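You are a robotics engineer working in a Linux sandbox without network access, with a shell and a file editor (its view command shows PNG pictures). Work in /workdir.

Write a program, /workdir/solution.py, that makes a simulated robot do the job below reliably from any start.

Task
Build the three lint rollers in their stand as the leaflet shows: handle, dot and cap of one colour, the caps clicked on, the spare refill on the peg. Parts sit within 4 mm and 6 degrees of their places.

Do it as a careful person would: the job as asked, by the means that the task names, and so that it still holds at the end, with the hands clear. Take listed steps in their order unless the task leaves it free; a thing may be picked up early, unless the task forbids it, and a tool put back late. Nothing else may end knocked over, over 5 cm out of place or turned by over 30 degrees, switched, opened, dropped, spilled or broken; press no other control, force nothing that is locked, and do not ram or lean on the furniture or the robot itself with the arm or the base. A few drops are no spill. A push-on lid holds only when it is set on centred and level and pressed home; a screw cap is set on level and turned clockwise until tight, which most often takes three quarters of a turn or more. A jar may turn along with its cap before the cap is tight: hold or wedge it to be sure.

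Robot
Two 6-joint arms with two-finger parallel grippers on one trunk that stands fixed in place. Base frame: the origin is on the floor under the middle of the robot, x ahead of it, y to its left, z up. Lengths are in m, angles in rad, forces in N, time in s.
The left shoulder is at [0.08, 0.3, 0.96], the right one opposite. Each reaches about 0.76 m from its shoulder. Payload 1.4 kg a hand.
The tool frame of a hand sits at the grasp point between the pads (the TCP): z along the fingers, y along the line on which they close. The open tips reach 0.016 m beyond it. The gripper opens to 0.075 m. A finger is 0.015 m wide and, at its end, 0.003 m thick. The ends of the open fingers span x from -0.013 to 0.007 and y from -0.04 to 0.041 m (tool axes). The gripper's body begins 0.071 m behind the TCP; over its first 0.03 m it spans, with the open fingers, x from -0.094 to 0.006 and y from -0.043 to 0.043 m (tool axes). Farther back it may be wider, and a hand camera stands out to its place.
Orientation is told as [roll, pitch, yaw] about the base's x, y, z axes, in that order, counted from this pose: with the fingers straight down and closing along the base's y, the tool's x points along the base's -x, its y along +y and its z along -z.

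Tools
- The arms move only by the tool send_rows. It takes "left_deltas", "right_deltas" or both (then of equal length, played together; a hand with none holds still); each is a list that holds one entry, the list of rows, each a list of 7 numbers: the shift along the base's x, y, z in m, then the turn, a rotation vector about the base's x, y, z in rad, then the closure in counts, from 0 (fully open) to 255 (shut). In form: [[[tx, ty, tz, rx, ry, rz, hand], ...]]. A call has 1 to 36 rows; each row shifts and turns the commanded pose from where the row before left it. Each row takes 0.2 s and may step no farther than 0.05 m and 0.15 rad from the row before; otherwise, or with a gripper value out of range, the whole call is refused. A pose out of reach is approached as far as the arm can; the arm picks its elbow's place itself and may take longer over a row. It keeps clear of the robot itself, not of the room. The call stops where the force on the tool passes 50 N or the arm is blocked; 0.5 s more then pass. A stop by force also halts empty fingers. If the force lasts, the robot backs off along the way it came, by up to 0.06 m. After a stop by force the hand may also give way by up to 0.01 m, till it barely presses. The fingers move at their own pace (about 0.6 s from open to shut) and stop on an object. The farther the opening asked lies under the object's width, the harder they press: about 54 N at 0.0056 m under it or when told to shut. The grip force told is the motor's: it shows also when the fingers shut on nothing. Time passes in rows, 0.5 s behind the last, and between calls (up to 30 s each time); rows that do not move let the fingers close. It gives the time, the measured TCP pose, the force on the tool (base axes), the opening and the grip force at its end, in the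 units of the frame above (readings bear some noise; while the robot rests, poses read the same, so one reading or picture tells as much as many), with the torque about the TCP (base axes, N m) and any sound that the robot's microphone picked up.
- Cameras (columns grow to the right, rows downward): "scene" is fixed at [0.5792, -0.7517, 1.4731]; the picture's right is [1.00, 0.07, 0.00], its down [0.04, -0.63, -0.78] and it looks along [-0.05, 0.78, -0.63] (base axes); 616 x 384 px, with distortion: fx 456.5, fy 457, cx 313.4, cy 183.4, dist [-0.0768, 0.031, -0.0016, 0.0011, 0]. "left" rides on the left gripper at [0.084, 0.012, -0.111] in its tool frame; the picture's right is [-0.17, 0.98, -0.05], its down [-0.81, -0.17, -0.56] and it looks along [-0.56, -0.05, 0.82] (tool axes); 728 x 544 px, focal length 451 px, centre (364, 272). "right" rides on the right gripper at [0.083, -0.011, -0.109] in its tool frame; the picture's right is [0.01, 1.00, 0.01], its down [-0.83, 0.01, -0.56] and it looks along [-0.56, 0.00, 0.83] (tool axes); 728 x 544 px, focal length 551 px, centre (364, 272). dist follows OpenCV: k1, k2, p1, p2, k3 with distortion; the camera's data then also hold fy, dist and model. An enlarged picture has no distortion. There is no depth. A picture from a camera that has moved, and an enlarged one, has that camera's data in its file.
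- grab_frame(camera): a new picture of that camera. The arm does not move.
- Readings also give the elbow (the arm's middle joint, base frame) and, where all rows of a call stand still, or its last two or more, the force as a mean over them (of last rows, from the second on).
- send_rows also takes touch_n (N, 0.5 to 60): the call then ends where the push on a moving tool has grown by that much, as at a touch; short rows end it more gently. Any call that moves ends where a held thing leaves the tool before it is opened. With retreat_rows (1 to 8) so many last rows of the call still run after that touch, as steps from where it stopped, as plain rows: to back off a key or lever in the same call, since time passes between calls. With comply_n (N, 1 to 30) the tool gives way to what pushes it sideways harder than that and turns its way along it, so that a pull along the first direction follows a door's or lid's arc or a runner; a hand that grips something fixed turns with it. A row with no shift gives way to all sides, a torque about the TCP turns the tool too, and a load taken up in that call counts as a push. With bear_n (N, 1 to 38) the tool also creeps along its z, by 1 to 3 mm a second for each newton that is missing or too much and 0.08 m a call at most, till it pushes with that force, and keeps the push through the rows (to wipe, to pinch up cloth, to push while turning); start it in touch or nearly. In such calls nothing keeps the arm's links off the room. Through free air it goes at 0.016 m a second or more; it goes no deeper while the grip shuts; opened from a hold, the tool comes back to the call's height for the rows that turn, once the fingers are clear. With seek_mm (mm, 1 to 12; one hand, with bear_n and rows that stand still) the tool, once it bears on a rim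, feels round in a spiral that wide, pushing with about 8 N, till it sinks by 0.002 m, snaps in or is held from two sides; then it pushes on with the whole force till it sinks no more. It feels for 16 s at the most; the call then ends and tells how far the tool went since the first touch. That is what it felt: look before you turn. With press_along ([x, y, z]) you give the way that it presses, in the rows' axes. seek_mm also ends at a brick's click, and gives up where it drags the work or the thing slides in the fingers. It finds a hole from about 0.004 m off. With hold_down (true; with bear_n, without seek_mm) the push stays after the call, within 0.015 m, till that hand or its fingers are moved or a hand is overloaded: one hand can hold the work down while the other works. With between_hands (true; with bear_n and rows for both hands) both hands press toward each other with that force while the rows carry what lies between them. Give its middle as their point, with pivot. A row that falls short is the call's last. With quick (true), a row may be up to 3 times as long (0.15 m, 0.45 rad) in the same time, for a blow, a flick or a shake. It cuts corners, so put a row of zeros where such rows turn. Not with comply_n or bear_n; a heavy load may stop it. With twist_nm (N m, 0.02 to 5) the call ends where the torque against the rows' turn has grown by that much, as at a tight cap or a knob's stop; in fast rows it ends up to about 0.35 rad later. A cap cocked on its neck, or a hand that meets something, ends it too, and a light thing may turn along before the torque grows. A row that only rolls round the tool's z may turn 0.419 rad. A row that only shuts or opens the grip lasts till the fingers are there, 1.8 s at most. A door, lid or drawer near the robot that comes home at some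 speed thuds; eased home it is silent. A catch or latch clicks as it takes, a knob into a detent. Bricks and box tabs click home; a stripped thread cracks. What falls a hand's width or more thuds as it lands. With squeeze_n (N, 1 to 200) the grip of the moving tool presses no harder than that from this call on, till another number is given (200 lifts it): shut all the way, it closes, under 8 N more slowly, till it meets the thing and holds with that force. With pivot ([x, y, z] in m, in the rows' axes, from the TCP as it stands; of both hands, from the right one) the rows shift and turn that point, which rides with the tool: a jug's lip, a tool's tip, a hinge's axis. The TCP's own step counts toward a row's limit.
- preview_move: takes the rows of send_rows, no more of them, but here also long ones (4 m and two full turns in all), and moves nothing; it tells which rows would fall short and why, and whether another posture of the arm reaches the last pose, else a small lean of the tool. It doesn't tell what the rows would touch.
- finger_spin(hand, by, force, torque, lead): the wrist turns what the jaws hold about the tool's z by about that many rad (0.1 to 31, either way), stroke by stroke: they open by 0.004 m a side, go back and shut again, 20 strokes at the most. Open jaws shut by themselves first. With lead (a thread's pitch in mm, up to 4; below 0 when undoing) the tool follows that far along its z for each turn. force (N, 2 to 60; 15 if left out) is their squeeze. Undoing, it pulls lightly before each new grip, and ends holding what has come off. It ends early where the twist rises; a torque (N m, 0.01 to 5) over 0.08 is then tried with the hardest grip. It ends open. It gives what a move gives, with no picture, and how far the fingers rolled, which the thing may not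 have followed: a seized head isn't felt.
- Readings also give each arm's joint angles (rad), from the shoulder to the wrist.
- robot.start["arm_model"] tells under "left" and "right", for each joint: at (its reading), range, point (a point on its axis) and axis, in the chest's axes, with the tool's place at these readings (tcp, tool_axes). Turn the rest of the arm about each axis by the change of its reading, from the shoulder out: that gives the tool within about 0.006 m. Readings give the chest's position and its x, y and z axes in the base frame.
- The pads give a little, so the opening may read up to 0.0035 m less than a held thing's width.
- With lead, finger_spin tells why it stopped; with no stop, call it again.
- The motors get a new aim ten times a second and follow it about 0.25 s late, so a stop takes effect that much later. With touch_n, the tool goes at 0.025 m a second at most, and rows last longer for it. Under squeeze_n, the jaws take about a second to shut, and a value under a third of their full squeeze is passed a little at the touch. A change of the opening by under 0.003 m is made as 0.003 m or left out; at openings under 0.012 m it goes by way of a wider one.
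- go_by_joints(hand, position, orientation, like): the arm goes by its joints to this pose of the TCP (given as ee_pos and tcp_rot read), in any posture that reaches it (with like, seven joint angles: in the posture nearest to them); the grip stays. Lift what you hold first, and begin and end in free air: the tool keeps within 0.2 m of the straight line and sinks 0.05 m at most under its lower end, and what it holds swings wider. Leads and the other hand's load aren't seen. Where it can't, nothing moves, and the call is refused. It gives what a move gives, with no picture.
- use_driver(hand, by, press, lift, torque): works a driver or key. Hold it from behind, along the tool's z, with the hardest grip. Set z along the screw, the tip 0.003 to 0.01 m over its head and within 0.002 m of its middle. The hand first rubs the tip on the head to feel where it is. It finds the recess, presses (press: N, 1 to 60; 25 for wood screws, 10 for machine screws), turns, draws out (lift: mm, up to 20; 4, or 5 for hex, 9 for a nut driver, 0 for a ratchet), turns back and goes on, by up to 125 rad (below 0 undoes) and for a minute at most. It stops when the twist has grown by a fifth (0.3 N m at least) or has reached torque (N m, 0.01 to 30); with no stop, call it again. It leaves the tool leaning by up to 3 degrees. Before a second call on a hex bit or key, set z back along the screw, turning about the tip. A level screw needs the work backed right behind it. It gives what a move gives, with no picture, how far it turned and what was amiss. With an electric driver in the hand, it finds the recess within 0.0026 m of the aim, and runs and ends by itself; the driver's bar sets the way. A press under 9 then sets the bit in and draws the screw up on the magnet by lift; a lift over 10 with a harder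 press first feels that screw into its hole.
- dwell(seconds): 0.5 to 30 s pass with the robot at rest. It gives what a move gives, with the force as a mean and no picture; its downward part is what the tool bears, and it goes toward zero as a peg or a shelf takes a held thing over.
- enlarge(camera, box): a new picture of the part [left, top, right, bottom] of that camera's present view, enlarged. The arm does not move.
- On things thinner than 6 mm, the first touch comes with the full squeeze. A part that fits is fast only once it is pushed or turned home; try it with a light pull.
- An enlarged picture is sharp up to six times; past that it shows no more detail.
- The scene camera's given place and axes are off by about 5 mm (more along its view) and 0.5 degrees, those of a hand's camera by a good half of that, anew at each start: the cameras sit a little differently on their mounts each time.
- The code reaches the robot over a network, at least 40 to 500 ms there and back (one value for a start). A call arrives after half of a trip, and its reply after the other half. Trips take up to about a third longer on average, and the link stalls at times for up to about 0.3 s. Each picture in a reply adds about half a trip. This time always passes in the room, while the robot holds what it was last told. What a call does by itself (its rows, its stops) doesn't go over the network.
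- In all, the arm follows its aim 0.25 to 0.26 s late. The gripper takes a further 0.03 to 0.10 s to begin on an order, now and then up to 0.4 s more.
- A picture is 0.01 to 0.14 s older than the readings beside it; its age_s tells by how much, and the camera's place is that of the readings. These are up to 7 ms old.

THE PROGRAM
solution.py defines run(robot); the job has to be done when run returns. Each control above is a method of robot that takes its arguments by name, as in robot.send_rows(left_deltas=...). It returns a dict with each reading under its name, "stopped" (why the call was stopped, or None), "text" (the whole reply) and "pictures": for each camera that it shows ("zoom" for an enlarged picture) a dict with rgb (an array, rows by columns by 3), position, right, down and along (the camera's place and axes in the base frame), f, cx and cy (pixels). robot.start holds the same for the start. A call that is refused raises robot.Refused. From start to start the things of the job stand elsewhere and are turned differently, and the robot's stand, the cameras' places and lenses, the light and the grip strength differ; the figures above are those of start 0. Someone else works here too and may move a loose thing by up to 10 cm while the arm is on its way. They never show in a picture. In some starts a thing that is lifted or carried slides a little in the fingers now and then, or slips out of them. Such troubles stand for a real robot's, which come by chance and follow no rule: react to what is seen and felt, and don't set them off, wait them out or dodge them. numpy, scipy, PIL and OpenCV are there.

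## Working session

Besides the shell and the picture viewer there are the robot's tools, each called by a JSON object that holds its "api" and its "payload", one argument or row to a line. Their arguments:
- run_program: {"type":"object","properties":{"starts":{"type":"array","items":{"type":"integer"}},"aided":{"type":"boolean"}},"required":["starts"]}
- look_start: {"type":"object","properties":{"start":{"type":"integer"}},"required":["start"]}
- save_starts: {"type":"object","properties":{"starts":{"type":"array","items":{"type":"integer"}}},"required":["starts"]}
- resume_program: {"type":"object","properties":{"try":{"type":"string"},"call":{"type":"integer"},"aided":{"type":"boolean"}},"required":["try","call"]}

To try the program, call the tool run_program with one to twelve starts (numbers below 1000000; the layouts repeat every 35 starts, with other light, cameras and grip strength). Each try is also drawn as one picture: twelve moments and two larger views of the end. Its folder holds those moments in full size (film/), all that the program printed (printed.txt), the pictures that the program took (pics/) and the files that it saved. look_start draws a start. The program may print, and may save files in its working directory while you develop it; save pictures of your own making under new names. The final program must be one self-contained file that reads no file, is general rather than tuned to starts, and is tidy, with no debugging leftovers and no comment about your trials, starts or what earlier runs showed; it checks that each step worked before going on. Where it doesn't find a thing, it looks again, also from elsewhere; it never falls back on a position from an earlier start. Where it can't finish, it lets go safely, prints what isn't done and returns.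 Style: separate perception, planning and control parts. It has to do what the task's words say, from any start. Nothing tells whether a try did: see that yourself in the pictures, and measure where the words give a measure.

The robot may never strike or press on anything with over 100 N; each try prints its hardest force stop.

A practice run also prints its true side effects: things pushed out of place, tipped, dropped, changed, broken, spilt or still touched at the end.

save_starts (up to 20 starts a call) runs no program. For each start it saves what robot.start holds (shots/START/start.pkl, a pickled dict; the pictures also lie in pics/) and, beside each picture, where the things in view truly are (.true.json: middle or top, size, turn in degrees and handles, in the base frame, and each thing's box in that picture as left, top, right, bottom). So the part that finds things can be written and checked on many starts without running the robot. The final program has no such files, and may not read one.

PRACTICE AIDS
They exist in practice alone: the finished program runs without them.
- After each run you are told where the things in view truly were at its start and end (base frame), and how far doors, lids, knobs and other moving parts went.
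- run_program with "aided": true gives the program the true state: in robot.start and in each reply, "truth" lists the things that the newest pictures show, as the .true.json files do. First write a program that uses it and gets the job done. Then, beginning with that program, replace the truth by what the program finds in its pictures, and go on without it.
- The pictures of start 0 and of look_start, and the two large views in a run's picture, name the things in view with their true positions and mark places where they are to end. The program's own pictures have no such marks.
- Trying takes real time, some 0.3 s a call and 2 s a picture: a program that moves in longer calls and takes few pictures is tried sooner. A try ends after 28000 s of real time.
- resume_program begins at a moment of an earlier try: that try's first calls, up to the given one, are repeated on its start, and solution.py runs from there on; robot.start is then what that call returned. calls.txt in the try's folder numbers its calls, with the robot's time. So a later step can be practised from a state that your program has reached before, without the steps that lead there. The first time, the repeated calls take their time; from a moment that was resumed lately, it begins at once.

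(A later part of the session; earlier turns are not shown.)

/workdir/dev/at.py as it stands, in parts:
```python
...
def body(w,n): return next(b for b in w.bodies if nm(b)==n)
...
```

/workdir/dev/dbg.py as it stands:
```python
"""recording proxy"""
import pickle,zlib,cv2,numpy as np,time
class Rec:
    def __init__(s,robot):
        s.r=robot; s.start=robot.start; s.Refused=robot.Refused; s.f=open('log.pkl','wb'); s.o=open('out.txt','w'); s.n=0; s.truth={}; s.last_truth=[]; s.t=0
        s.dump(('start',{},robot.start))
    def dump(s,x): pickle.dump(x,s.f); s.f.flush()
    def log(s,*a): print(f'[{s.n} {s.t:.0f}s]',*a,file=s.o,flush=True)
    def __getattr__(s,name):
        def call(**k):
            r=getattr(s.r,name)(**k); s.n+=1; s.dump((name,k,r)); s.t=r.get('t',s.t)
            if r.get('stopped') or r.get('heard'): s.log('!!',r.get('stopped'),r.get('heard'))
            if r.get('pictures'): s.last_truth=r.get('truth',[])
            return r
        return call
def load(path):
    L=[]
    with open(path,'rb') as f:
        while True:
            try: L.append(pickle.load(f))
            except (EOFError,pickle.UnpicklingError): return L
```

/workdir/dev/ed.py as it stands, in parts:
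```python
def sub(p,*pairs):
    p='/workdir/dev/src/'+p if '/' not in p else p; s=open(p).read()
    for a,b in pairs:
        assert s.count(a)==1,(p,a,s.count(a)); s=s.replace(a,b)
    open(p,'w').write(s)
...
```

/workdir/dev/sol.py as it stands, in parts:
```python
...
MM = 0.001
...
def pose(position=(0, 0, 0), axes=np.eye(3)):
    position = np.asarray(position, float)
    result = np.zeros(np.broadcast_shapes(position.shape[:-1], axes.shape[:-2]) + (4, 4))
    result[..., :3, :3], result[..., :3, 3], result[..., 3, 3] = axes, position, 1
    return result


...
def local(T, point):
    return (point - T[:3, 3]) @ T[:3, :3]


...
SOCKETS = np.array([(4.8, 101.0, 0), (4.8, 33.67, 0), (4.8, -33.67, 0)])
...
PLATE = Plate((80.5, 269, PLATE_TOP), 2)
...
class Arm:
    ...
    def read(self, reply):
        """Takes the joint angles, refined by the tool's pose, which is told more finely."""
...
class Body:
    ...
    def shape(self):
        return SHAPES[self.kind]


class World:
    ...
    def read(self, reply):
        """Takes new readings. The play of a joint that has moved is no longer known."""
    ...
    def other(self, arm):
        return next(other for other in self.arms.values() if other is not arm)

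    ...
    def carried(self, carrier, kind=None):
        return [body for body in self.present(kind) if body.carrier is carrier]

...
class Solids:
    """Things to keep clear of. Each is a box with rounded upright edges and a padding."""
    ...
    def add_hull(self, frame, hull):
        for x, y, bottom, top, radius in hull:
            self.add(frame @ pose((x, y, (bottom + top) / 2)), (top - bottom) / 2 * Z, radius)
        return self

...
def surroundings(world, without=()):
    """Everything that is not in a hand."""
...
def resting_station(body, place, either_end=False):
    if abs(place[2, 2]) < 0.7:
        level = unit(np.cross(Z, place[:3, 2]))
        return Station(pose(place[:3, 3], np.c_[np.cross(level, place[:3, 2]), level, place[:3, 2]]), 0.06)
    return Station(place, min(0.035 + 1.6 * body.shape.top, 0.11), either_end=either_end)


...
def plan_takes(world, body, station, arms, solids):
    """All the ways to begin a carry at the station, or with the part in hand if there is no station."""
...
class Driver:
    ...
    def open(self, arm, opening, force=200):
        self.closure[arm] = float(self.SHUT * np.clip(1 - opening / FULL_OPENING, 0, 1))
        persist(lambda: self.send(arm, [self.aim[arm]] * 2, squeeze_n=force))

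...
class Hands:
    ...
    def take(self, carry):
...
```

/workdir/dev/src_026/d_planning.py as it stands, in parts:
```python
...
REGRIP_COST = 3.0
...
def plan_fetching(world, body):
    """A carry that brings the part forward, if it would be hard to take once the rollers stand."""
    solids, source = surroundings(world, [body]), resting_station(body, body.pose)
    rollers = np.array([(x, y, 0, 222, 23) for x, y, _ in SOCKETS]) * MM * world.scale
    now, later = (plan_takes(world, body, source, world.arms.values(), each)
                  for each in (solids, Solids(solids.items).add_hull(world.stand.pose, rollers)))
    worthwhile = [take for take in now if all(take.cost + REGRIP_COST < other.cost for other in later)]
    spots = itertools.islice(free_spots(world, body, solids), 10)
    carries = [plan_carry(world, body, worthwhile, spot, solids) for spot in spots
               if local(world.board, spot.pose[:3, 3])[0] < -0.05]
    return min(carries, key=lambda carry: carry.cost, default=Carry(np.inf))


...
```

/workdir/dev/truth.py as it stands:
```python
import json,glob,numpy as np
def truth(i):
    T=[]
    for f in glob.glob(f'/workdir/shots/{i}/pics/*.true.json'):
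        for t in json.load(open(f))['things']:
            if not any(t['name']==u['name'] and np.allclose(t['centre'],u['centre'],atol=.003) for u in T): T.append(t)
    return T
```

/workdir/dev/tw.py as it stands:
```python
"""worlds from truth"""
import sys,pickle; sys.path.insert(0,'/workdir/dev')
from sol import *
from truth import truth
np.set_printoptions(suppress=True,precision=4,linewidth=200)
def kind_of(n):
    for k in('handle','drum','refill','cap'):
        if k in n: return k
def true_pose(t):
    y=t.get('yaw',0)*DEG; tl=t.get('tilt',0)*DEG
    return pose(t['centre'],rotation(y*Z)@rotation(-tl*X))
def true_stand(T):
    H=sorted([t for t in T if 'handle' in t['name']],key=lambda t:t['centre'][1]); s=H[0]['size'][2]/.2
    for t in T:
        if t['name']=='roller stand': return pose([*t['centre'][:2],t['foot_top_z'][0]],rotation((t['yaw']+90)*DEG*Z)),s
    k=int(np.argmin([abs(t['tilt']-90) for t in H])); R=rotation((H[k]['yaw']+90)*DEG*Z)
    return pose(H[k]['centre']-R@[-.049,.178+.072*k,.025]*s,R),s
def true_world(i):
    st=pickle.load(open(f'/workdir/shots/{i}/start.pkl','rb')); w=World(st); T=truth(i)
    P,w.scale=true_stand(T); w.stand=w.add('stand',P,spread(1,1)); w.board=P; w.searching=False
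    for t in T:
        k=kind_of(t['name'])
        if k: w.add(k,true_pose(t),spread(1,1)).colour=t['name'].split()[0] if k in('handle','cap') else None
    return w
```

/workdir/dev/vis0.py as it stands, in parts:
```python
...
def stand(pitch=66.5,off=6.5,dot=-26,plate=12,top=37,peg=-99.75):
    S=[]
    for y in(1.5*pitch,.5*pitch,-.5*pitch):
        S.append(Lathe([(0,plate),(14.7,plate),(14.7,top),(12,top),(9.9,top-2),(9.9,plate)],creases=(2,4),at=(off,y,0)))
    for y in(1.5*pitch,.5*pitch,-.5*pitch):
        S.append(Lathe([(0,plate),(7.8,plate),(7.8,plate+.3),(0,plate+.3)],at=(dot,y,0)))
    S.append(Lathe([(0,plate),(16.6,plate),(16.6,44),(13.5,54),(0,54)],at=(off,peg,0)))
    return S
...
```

```bash
cd /workdir; cat dev/src/g_handling.py; cat dev/src/f_scout.py
```

```text
# ======================================================================================================
# Skills: handling the parts
# ======================================================================================================

SQUEEZE = {"handle": 200, "drum": 40, "refill": 20, "cap": 200}  # N; 200 is the gripper's all
PRESS_STEPS = (6, 12, 18, 23, 28, 33, 38)  # N
MOST_MISSES = 3  # a held part that is missed in more pictures than this is put down and looked for
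ENTRY_AIMS = ((0, 0), (0, 0), (-2, 0), (0, 0), (1, 2), (1, -2), (-3, 0))  # beside a seat's middle, try after try (mm)


class Hands:
    """Takes parts, sets them down, passes them on and fits them."""

    def __init__(self, world, driver, scout):
        self.world, self.driver, self.scout = world, driver, scout
        self.origins = {}  # the station at which each part was last taken

    def withdraw(self, arm, stroke):
        """Goes back to the top of the stroke, the way that the hand came."""
        rise = (arm.tool(stroke.postures[-1]) - arm.tool())[:3, 3] @ stroke.up
        top = shifted(arm.tool(), rise * stroke.up)
        if not persist(lambda: self.driver.slide(arm, top, 0.06), 2):
            persist(lambda: self.driver.travel(arm, stroke.postures[-1:], 0.06), 1)

    def grasp(self, carry):
        """Comes down round the part, looking as it goes, and shuts the fingers on it."""
        world, driver, arm, body, stroke = self.world, self.driver, carry.arm, carry.body, carry.take

        def tool_at(height):
            return shifted(stroke.part_at(world.place(body)) @ carry.grip.tool, height * stroke.up)

        for height, speed, tolerance in ((0.036, 0.06, (2, 2, 6)), (0.001, 0.035, (2, 2, 3))):
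            driver.slide(arm, tool_at(height + 0.002), speed)
            if body not in self.scout.look(arm) and body.misses and not isinstance(body.carrier, Arm):
                raise Setback(f"the {body.kind} is not seen between the fingers")
            driver.settle(arm, tool_at(height), np.multiply(tolerance, MM))
        if carry.grip.sink:
            driver.slide(arm, tool_at(-carry.grip.sink), 0.02)
        driver.close(arm, SQUEEZE[body.kind])
        if abs(arm.opening + 0.001 - carry.grip.width) > 0.004:
            driver.open(arm, max(stroke.opening, arm.opening + 0.008))
            body.misses += 1
            raise Setback(f"the fingers missed the {body.kind}")
        world.hand_to(body, arm)
        world.centre_in_hand(body)
        body.misses = 0

    def take(self, carry):
        world, scout, arm, body, stroke = self.world, self.scout, carry.arm, carry.body, carry.take
        self.driver.open(arm, stroke.opening)
        self.driver.go(arm, stroke.postures)
        scout.study(scout.scene_picture(body.pose[:3, 3], 0.3), scout.picture(arm))
        near = [other for other in world.carried(None) if length((other.pose - body.pose)[:3, 3]) < 0.25]
        if any(other.misses for other in near):
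            scout.check(near)
            self.driver.go(arm, stroke.postures)
        if length((world.place(body) - stroke.part)[:3, 3]) > 0.006:
            raise Setback(f"the {body.kind} has shifted")
        self.origins[body] = stroke.station
        try:
            self.grasp(carry)
        finally:
            self.withdraw(arm, stroke)
        self.look_at_held(body)
        if body.misses > 1:  # something else may have come up with it
            self.set_down(replace(carry, put=stroke))
            raise Setback(f"the {body.kind} was not seen in the hand")

    def look_at_held(self, body, *more_arms):
        """Measures how the part lies in the fingers."""
        arm = body.carrier
        if not self.driver.holds_something(arm):
            raise Setback(f"the {body.kind} slipped out of the fingers")
        pictures = [self.scout.picture(each) for each in (arm, *more_arms)]
        if body not in self.scout.study(*pictures):
            self.world.loosen(body.slots, spread((8, 1, 8), (2, 12, 2)))
            self.scout.study(*pictures)

    def bring(self, carry):
        """Takes the held part to the top of its stroke."""
        self.driver.go(carry.arm, carry.put.postures)
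        self.look_at_held(carry.body)
        self.check_grip(carry)

    def check_grip(self, carry):
        """Makes sure that the part is still held as planned."""
        change = carry.grip.tool @ carry.body.pose
        if length(change[:3, 3]) > 0.007 or angle_between(change[:3, 2], Z) > 7 * DEG:
            raise Setback(f"the {carry.body.kind} has slid in the fingers")

    def set_down(self, carry):
        arm, body, stroke = carry.arm, carry.body, carry.put
        self.bring(carry)
        tool = stroke.part @ invert(body.pose)
        try:
            self.driver.slide(arm, shifted(tool, 0.011 * Z))
            self.driver.settle(arm, shifted(tool, 0.009 * Z), 0.002)
            self.driver.slide(arm, shifted(tool, -0.002 * Z), 0.02)
            self.driver.open(arm, stroke.opening)
            self.world.put(body, stroke.part, spread(3, 1))
            body.misses = 1  # it has yet to be seen standing there
        finally:
            self.withdraw(arm, stroke)

    def put_away(self, body):
        carry = plan_parking(self.world, body, self.origins[body])
        if carry.arm is None:
            raise Impasse(f"there is no place to put the {body.kind} down")
        self.set_down(carry)

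    def let_go(self, body):
        """Lowers the held part as far as there is room, and opens the hand there."""
        arm = body.carrier
        tools = shifted(arm.tool(), np.outer(np.arange(0, -0.4, -0.004), Z))
        q = np.nan_to_num(arm.solve(tools))
        free = np.isfinite(strain(arm, q)) & (surroundings(self.world).clearance(occupied(self.world, arm, q)) > 0)
        self.driver.slide(arm, tools[max(free.argmin() - 1, 0)])
        self.driver.open(arm, arm.opening + 0.016)
        self.scout.lose(body)
        self.driver.slide(arm, tools[0])

    def hand_over(self, carry, goal):
        world, driver, giver, body = self.world, self.driver, carry.arm, carry.body
        driver.go(giver, carry.put.postures[::-1])
        self.look_at_held(body)
        station = replace(carry.put.station, pose=world.place(body))
        takeover = plan_takeover(world, body, station, goal, giver, giver.joints)
        if takeover.arm is None:
            raise Setback(f"the other hand cannot take the {body.kind}")
        driver.open(takeover.arm, takeover.take.opening)
        if not driver.reach(takeover.arm, takeover.take.postures[-1]):
            raise Setback(f"the other hand cannot get to the {body.kind}")
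        self.look_at_held(body, takeover.arm)
        try:
            self.grasp(takeover)
        except Setback:
            self.withdraw(takeover.arm, takeover.take)
            raise
        driver.open(giver, carry.put.opening)
        self.withdraw(giver, carry.put)
        driver.rest(giver)
        self.look_at_held(body)

    def tool_over(self, seat, carry, offset):
        """The tool's pose that has the held part at this offset from its seat."""
        return carry.put.part_at(seat.place(self.world) @ pose(offset)) @ invert(carry.body.pose)

    def hover(self, seat, carry):
        return self.tool_over(seat, carry, (seat.entry(self.world) + 0.014) * Z)

    def line_up(self, seat, carry):
        """Brings the held part just over its seat, and has the other hand look at the two from two sides."""
        world, scout, arm, watcher = self.world, self.scout, carry.arm, self.world.other(carry.arm)
        stack = [seat.base(world), *world.carried(seat.base(world))]
        reserved = [carry.put.postures[-1], carry.put.postures[0], arm.solve(self.hover(seat, carry))]
        side = np.sign(np.cross(seat.mouth(world) - watcher.kinematics.points[0], watcher.tool()[:3, 2])[2])
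        for turn in (0.65 * side, -0.65 * side):
            picture = scout.view(watcher, seat.mouth(world), turn, elevation=0.45, distance=0.28, reserved=reserved)
            seen = scout.study(picture or scout.scene_picture(seat.mouth(world), 0.25))
            if any(body.misses for body in stack) and not any(body in seen for body in stack):
                world.stand.misses += 2
            if world.stand.misses > 1:
                raise Setback("the seat is not seen where it was")
            if turn * side > 0:
                self.driver.slide(arm, self.hover(seat, carry))
                world.loosen(carry.body.slots, spread(0.8, 0.4))
                scout.look(watcher)
        if carry.body.misses > MOST_MISSES:
            raise Setback(f"the {seat.kind} is not seen in the hand")

    def enter(self, seat, carry, aim):
        """Lowers the held part's end onto its seat in short steps, and tells whether it went in.

        An end that meets a rim would skid off as the arm gives way, so each step steers against that.
        """
        world, driver, arm = self.world, self.driver, carry.arm
        mouth, deep_enough = np.r_[aim, seat.entry(world)], 0.0045 if seat.kind == "cap" else 0.006
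        skid = driver.skid(arm, seat.mouth(world)) @ seat.place(world)[:3, :3]
        start = self.tool_over(seat, carry, mouth + 0.009 * Z - 0.002 * skid)
        driver.settle(arm, start, MM * np.array([1.3, 1.3, 5]), local(start, seat.mouth(world)))
        depth, sunk, steer = 0.0, 0.0, np.zeros(3)
        while sunk < deep_enough and depth < 0.014 + 5 * sunk:
            depth += 0.005
            offset = mouth + steer - depth * Z - (depth - sunk - 0.002) * skid
            driver.slide(arm, self.tool_over(seat, carry, offset), 0.012)
            miss = seat.offset(world, carry.body) - mouth
            sunk, steer = max(-miss[2], 0), (steer - 0.6 * miss * [1, 1, 0]).clip(-0.004, 0.004)
        return sunk >= deep_enough

    def click_on(self, seat, cap):
        """Presses the cap home if it is seen to have found the rod. Tells whether it has clicked."""
        self.scout.look(self.world.other(cap.carrier))
        return self.driver.heard_click() or seat.holds(self.world, cap, 0.0065, 0.004) and self.press_home(seat, cap)

    def press_home(self, seat, body):
        """Bears down on the held part, harder step by step, till a cap clicks or another part is down."""
        world, driver, arm = self.world, self.driver, body.carrier
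        home, point = shifted(arm.tool(), -seat.offset(world, body)[2] * Z), world.place(body)[:3, 3]
        for force in PRESS_STEPS if body.kind == "cap" else PRESS_STEPS[:2]:
            if not persist(lambda: driver.press(arm, home, force, point), 1):
                driver.rest(world.other(arm))
            above = seat.offset(world, body)[2]
            is_home = driver.heard_click() if body.kind == "cap" else above < 0
            gives_way = above < -0.004 - 0.0007 * force  # more than the arm bends
            if is_home or gives_way or not driver.holds_something(arm):
                break
        persist(lambda: driver.press(arm, home, 0, point), 1)
        return is_home

    def insert(self, seat, carry):
        """Puts the held part on its seat and lets go of it. A cap is let go only when it has clicked."""
        world, driver, arm, body = self.world, self.driver, carry.arm, carry.body
        for attempt, aim in enumerate(MM * np.array(ENTRY_AIMS)):
            if attempt:
                driver.slide(arm, self.hover(seat, carry), 0.03)
                self.unsettle(seat)
                self.look_at_held(body, world.other(arm))
                self.check_grip(carry)
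            if attempt % 3 == 0:
                self.line_up(seat, carry)
                self.check_grip(carry)
            is_in = self.enter(seat, carry, aim)
            if seat.kind == "cap":
                is_in = self.click_on(seat, body)
            elif is_in:
                driver.slide(arm, self.tool_over(seat, carry, carry.put.release * Z), 0.04)
            if is_in:
                return driver.open(arm, carry.put.opening)
        raise Setback("it does not go in")

    def unsettle(self, seat):
        """A touch may have shifted the stand a little, and tipped a handle in its socket."""
        self.world.loosen(self.world.stand.slots, spread((0.5, 0.5, 0), (0, 0, 0.2)))
        if seat.handle:
            self.world.loosen(seat.handle.part.slots, spread((0.4, 0.4, 0), 0.3))

    def press_again(self, seat):
        """Grips a part that is on its seat but not home, and presses it down."""
        world, body = self.world, seat.part
        station = replace(seat.station(world), pose=world.place(body), releases=(0.0,), either_end=False)
        takes = plan_takes(world, body, station, world.arms.values(), surroundings(world, [body]))
        if not takes:
            raise Impasse("it cannot be gripped again")
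        carry = min(takes, key=lambda take: take.cost)
        self.driver.open(carry.arm, carry.take.opening)
        self.driver.go(carry.arm, carry.take.postures)
        try:
            self.grasp(carry)
            self.press_home(seat, body)
        finally:
            self.driver.open(carry.arm, carry.take.opening)
            world.hand_to(body, seat.base(world))
            self.withdraw(carry.arm, carry.take)
# ======================================================================================================
# Skills: looking about
# ======================================================================================================

# Turn from the arm's own direction, elevation and roll (rad), distance (m).
CALIBRATION_VIEWS = ((0, 0.9, 0, 0.42), (0.5, 1.0, 0.7, 0.34), (-0.5, 1.0, -0.7, 0.34), (-0.6, 0.6, 1.2, 0.33),
                     (0, 0.5, 0, 0.36), (0.6, 0.6, -1.2, 0.33), (0, 1.2, 0, 0.25))
# A point in the board's frame (m) and the turn from the arm's own direction (rad).
SURVEY_VIEWS = ((0.12, -0.25, 0.4), (0.04, -0.27, 0), (0.12, -0.25, -0.4), (-0.08, -0.27, -0.5), (-0.1, -0.12, 0.3),
                (0.04, -0.03, 0), (-0.1, 0.05, 0), (-0.08, 0.17, -0.3), (0.04, 0.17, -0.4), (-0.05, 0.27, 0),
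                (-0.05, 0.27, 0.5))


class Scout:
    """Takes the cameras to where they see what is to be known."""

    def __init__(self, robot, world, driver):
        self.robot, self.world, self.driver = robot, world, driver
        self.dots = [[] for _ in DOTS]  # their tints
        self.last_seen = None  # the point on the table under a part that has just been lost

    def picture(self, arm):
        return Picture(self.world, arm.side, self.robot.grab_frame(camera=arm.side)["pictures"][arm.side])

    def scene_picture(self, target, span):
        """The scene camera's view of so wide a span round the target, or None if it is out of view."""
        scene, seen = self.robot.start["pictures"]["scene"], local(self.world.camera("scene"), target)
        size = np.array(np.shape(scene["rgb"])[1::-1])
        pixel = scene["f"] * seen[:2] / seen[2] + (scene["cx"], scene["cy"])
        if np.any(abs(pixel - size / 2) > 0.52 * size):
            return None
        half = size * np.clip(scene["f"] * span / seen[2] / size[1], 1 / 6, 0.9) / 2
        middle = pixel.clip(half, size - half)
        reply = self.robot.enlarge(camera="scene", box=np.r_[middle - half, middle + half].astype(int).tolist())
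        return Picture(self.world, "scene", reply["pictures"]["zoom"])

    def view(self, arm, target, turn=0.0, **wishes):
        """A picture of the target, turned by so much from the arm's own direction; None if the arm has no view."""
        posture = plan_view(self.world, arm, target, turn, **wishes)
        return self.picture(arm) if posture is not None and self.driver.reach(arm, posture) else None

    def study(self, *pictures):
        """Corrects the world by the pictures. Returns the bodies that were seen."""
        seen = []
        for picture in filter(None, pictures):
            picture.locate(self.world)
            seen += observe(self.world, picture)
        return seen

    def look(self, *arms):
        """Looks with each of these hands from where it is."""
        return self.study(*map(self.picture, arms))

    def free_arm_near(self, point):
        return min(self.world.arms.values(),
                   key=lambda arm: len(self.world.carried(arm)) + length(arm.kinematics.points[0] - point))

    def look_for_stand(self):
        world = self.world
        for ahead, aside, arm in itertools.product((0.11, 0, 0.23), (0, 0.15), world.arms.values()):
            if not world.carried(arm):
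                self.driver.rest(world.other(arm))
                target = between_arms(world) + (ahead, aside * np.sign(arm.kinematics.points[1, 1]), -0.3)
                picture = self.view(arm, target, elevation=1.0, distance=0.42)
                if picture and sight_stand(world, picture) and world.stand in self.study(picture):
                    return
        raise Impasse("the stand is nowhere to be seen")

    def calibrate(self):
        """Looks at the stand from many postures, which tells the errors of the arms and their cameras."""
        world = self.world
        self.look_for_stand()
        for arm in world.arms.values():
            self.driver.rest(world.other(arm))
            for turn, elevation, roll, distance in CALIBRATION_VIEWS:
                middle = world.stand.pose[:3, 3]
                picture = self.view(arm, middle, turn, elevation=elevation, roll=roll, distance=distance)
                if picture and np.trace(world.doubt(world.stand, arm.side, middle)[:3, :3]) > 0.008 ** 2:
                    sight_stand(world, picture)
                if self.study(picture):
                    world.board = world.stand.pose
                    for dot, tint in dot_tints(world, picture).items():
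                        self.dots[dot].append(tint)
        if not all(self.dots):
            raise Setback("the stand's dots were not all seen")

    def search(self):
        """Looks for the missing parts: first round the place where one was lost, then all over the table."""
        world, pictures, rounds = self.world, [], []
        if self.last_seen is not None:
            rounds.append([(self.last_seen, turn, 1.05) for turn in (0.5, 0, -0.5)])
        for sign, elevation, size in ((1, 1.05, 1), (-1, 0.8, 1.4)):
            rounds.append([(transform(world.board, size * np.array([[x, y, 0]]))[0], sign * turn, elevation)
                           for x, y, turn in SURVEY_VIEWS])
        for views in rounds:
            for arm in world.arms.values():
                self.driver.rest(arm)
            try:
                world.searching = True
                for picture in filter(None, self.survey(views)):
                    self.study(picture)
                    pictures.append(picture)
            finally:
                world.searching = False
            find_parts(world, pictures)
            if not missing_kinds(world):
                break
        self.last_seen = None

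    def survey(self, views):
        for arm, group in itertools.groupby(views, lambda view: self.free_arm_near(view[0])):
            for target, turn, elevation in group:
                yield self.view(arm, target, turn, elevation=elevation, distance=0.42)
            self.driver.rest(arm)
        for target, _, _ in views[1::4]:
            yield self.scene_picture(target, 0.42)

    def is_there(self, body):
        """Looks at a body from up to three sides."""
        target = self.world.place(body)[:3, 3]
        arm = self.free_arm_near(target)
        for turn, elevation in ((0, 0.8), (0.6, 0.5), (-0.6, 1.0)):
            if body in self.study(self.view(arm, target, turn, elevation=elevation, distance=0.3)):
                return True
            self.driver.rest(self.world.other(arm))
        return False

    def check(self, bodies):
        """Makes sure that these bodies are where they are thought to be."""
        gone = []
        for body in bodies:
            if body.misses and not self.is_there(body):
                gone.append(body.kind)
                if body is self.world.stand:
                    self.look_for_stand()
                else:
                    self.lose(body)
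        if gone:
            raise Setback("no longer in place: " + ", ".join(gone))

    def lose(self, body):
        self.last_seen = self.world.place(body)[:3, 3] * [1, 1, 0] + self.world.board[2, 3] * Z
        self.world.bodies.remove(body)
```

```bash
cd /workdir/dev; export OMP_NUM_THREADS=1 OPENBLAS_NUM_THREADS=1; cat > rm.py <<'E'
"""map of take costs with the rollers standing"""
from tw import *
import time
i=int(sys.argv[1]); kind=sys.argv[2]
w=true_world(i); b=w.carried(None,kind)[0]
w.bodies=[w.stand,b]
rollers = np.array([(x, y, 0, 222, 23) for x, y, _ in SOCKETS]) * MM * w.scale
S=surroundings(w,[b]); S2=Solids(S.items).add_hull(w.stand.pose,rollers)
ys=np.arange(.12,-.26,-.03); print(i,kind,w.stand.pose[:2,3].round(2)); print('    ',' '.join(f'{y*100:4.0f}' for y in ys))
for x in np.arange(.18,.05,-.03):
    o=[]
    for y in ys:
        P=w.board@pose((x,y,b.shape.top*w.scale)); T=plan_takes(w,b,resting_station(b,P),w.arms.values(),S2)
        o.append(f'{min(t.cost for t in T):4.1f}' if T else '   -')
    print(f'{x*100:4.0f}',' '.join(o),flush=True)
E
time python3 rm.py 9 cap; python3 rm.py 9 refill; python3 rm.py 2 cap
```

```text
9 cap [ 0.55 -0.05]
       12    9    6    3    0   -3   -6   -9  -12  -15  -18  -21  -24
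  18    -    -    -    -    -    -    -    -  1.0  0.5  0.4  0.3  0.3
  15    -    -    -    -    -    - 12.7  5.5  0.2  0.1  0.1  0.1  0.1
  12  6.2  9.9    -    -    -    -  3.0  0.9  0.8  0.7  0.7  0.7  0.7
   9  2.0    -    -    -  5.5  1.5  0.9  0.8  0.8  0.8  0.8  0.8  0.8
   6 16.7    -    -    -    -    - 10.4  1.7  0.9  0.8  0.8  0.8  0.8
9 refill [ 0.55 -0.05]
       12    9    6    3    0   -3   -6   -9  -12  -15  -18  -21  -24
  18    -    -    -    -    -    -    - 14.7  0.2  0.1  0.1  0.1  0.1
  15    -    -    -    -    -    -  2.3  0.6  0.1  0.1  0.1  0.1  0.1
  12 11.9    -    -    -    -    -  0.2  0.1  0.0  0.0  0.0  0.0  0.0
   9  2.6 13.4  6.0  6.0  6.1  2.0  0.4  0.1  0.0  0.0  0.0  0.0  0.0
   6  9.4    -    -    -    - 15.0  3.0  0.2  0.0  0.1  0.1  0.1  0.1
2 cap [ 0.48 -0.07]
       12    9    6    3    0   -3   -6   -9  -12  -15  -18  -21  -24
  18    -    -    -    -    -    -    -  6.8  0.2  0.1  0.0  0.0  0.0
  15    -    -    -    -    -    - 12.0  1.3  0.1  0.0  0.0  0.0  0.0
  12  8.7    -    -    -    -    -  2.8  0.7  0.7  0.7  0.7  0.7  0.7
   9  1.2  2.2 10.2 11.9  3.6  1.0  0.8  0.7  0.7  0.7  0.7  0.7  0.7
   6 10.7    -    -    - 12.5 10.8 10.5  1.1  0.7  0.7  0.7  0.7  0.7
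real	0m30.439s
user	0m28.556s
sys	0m0.563s
```

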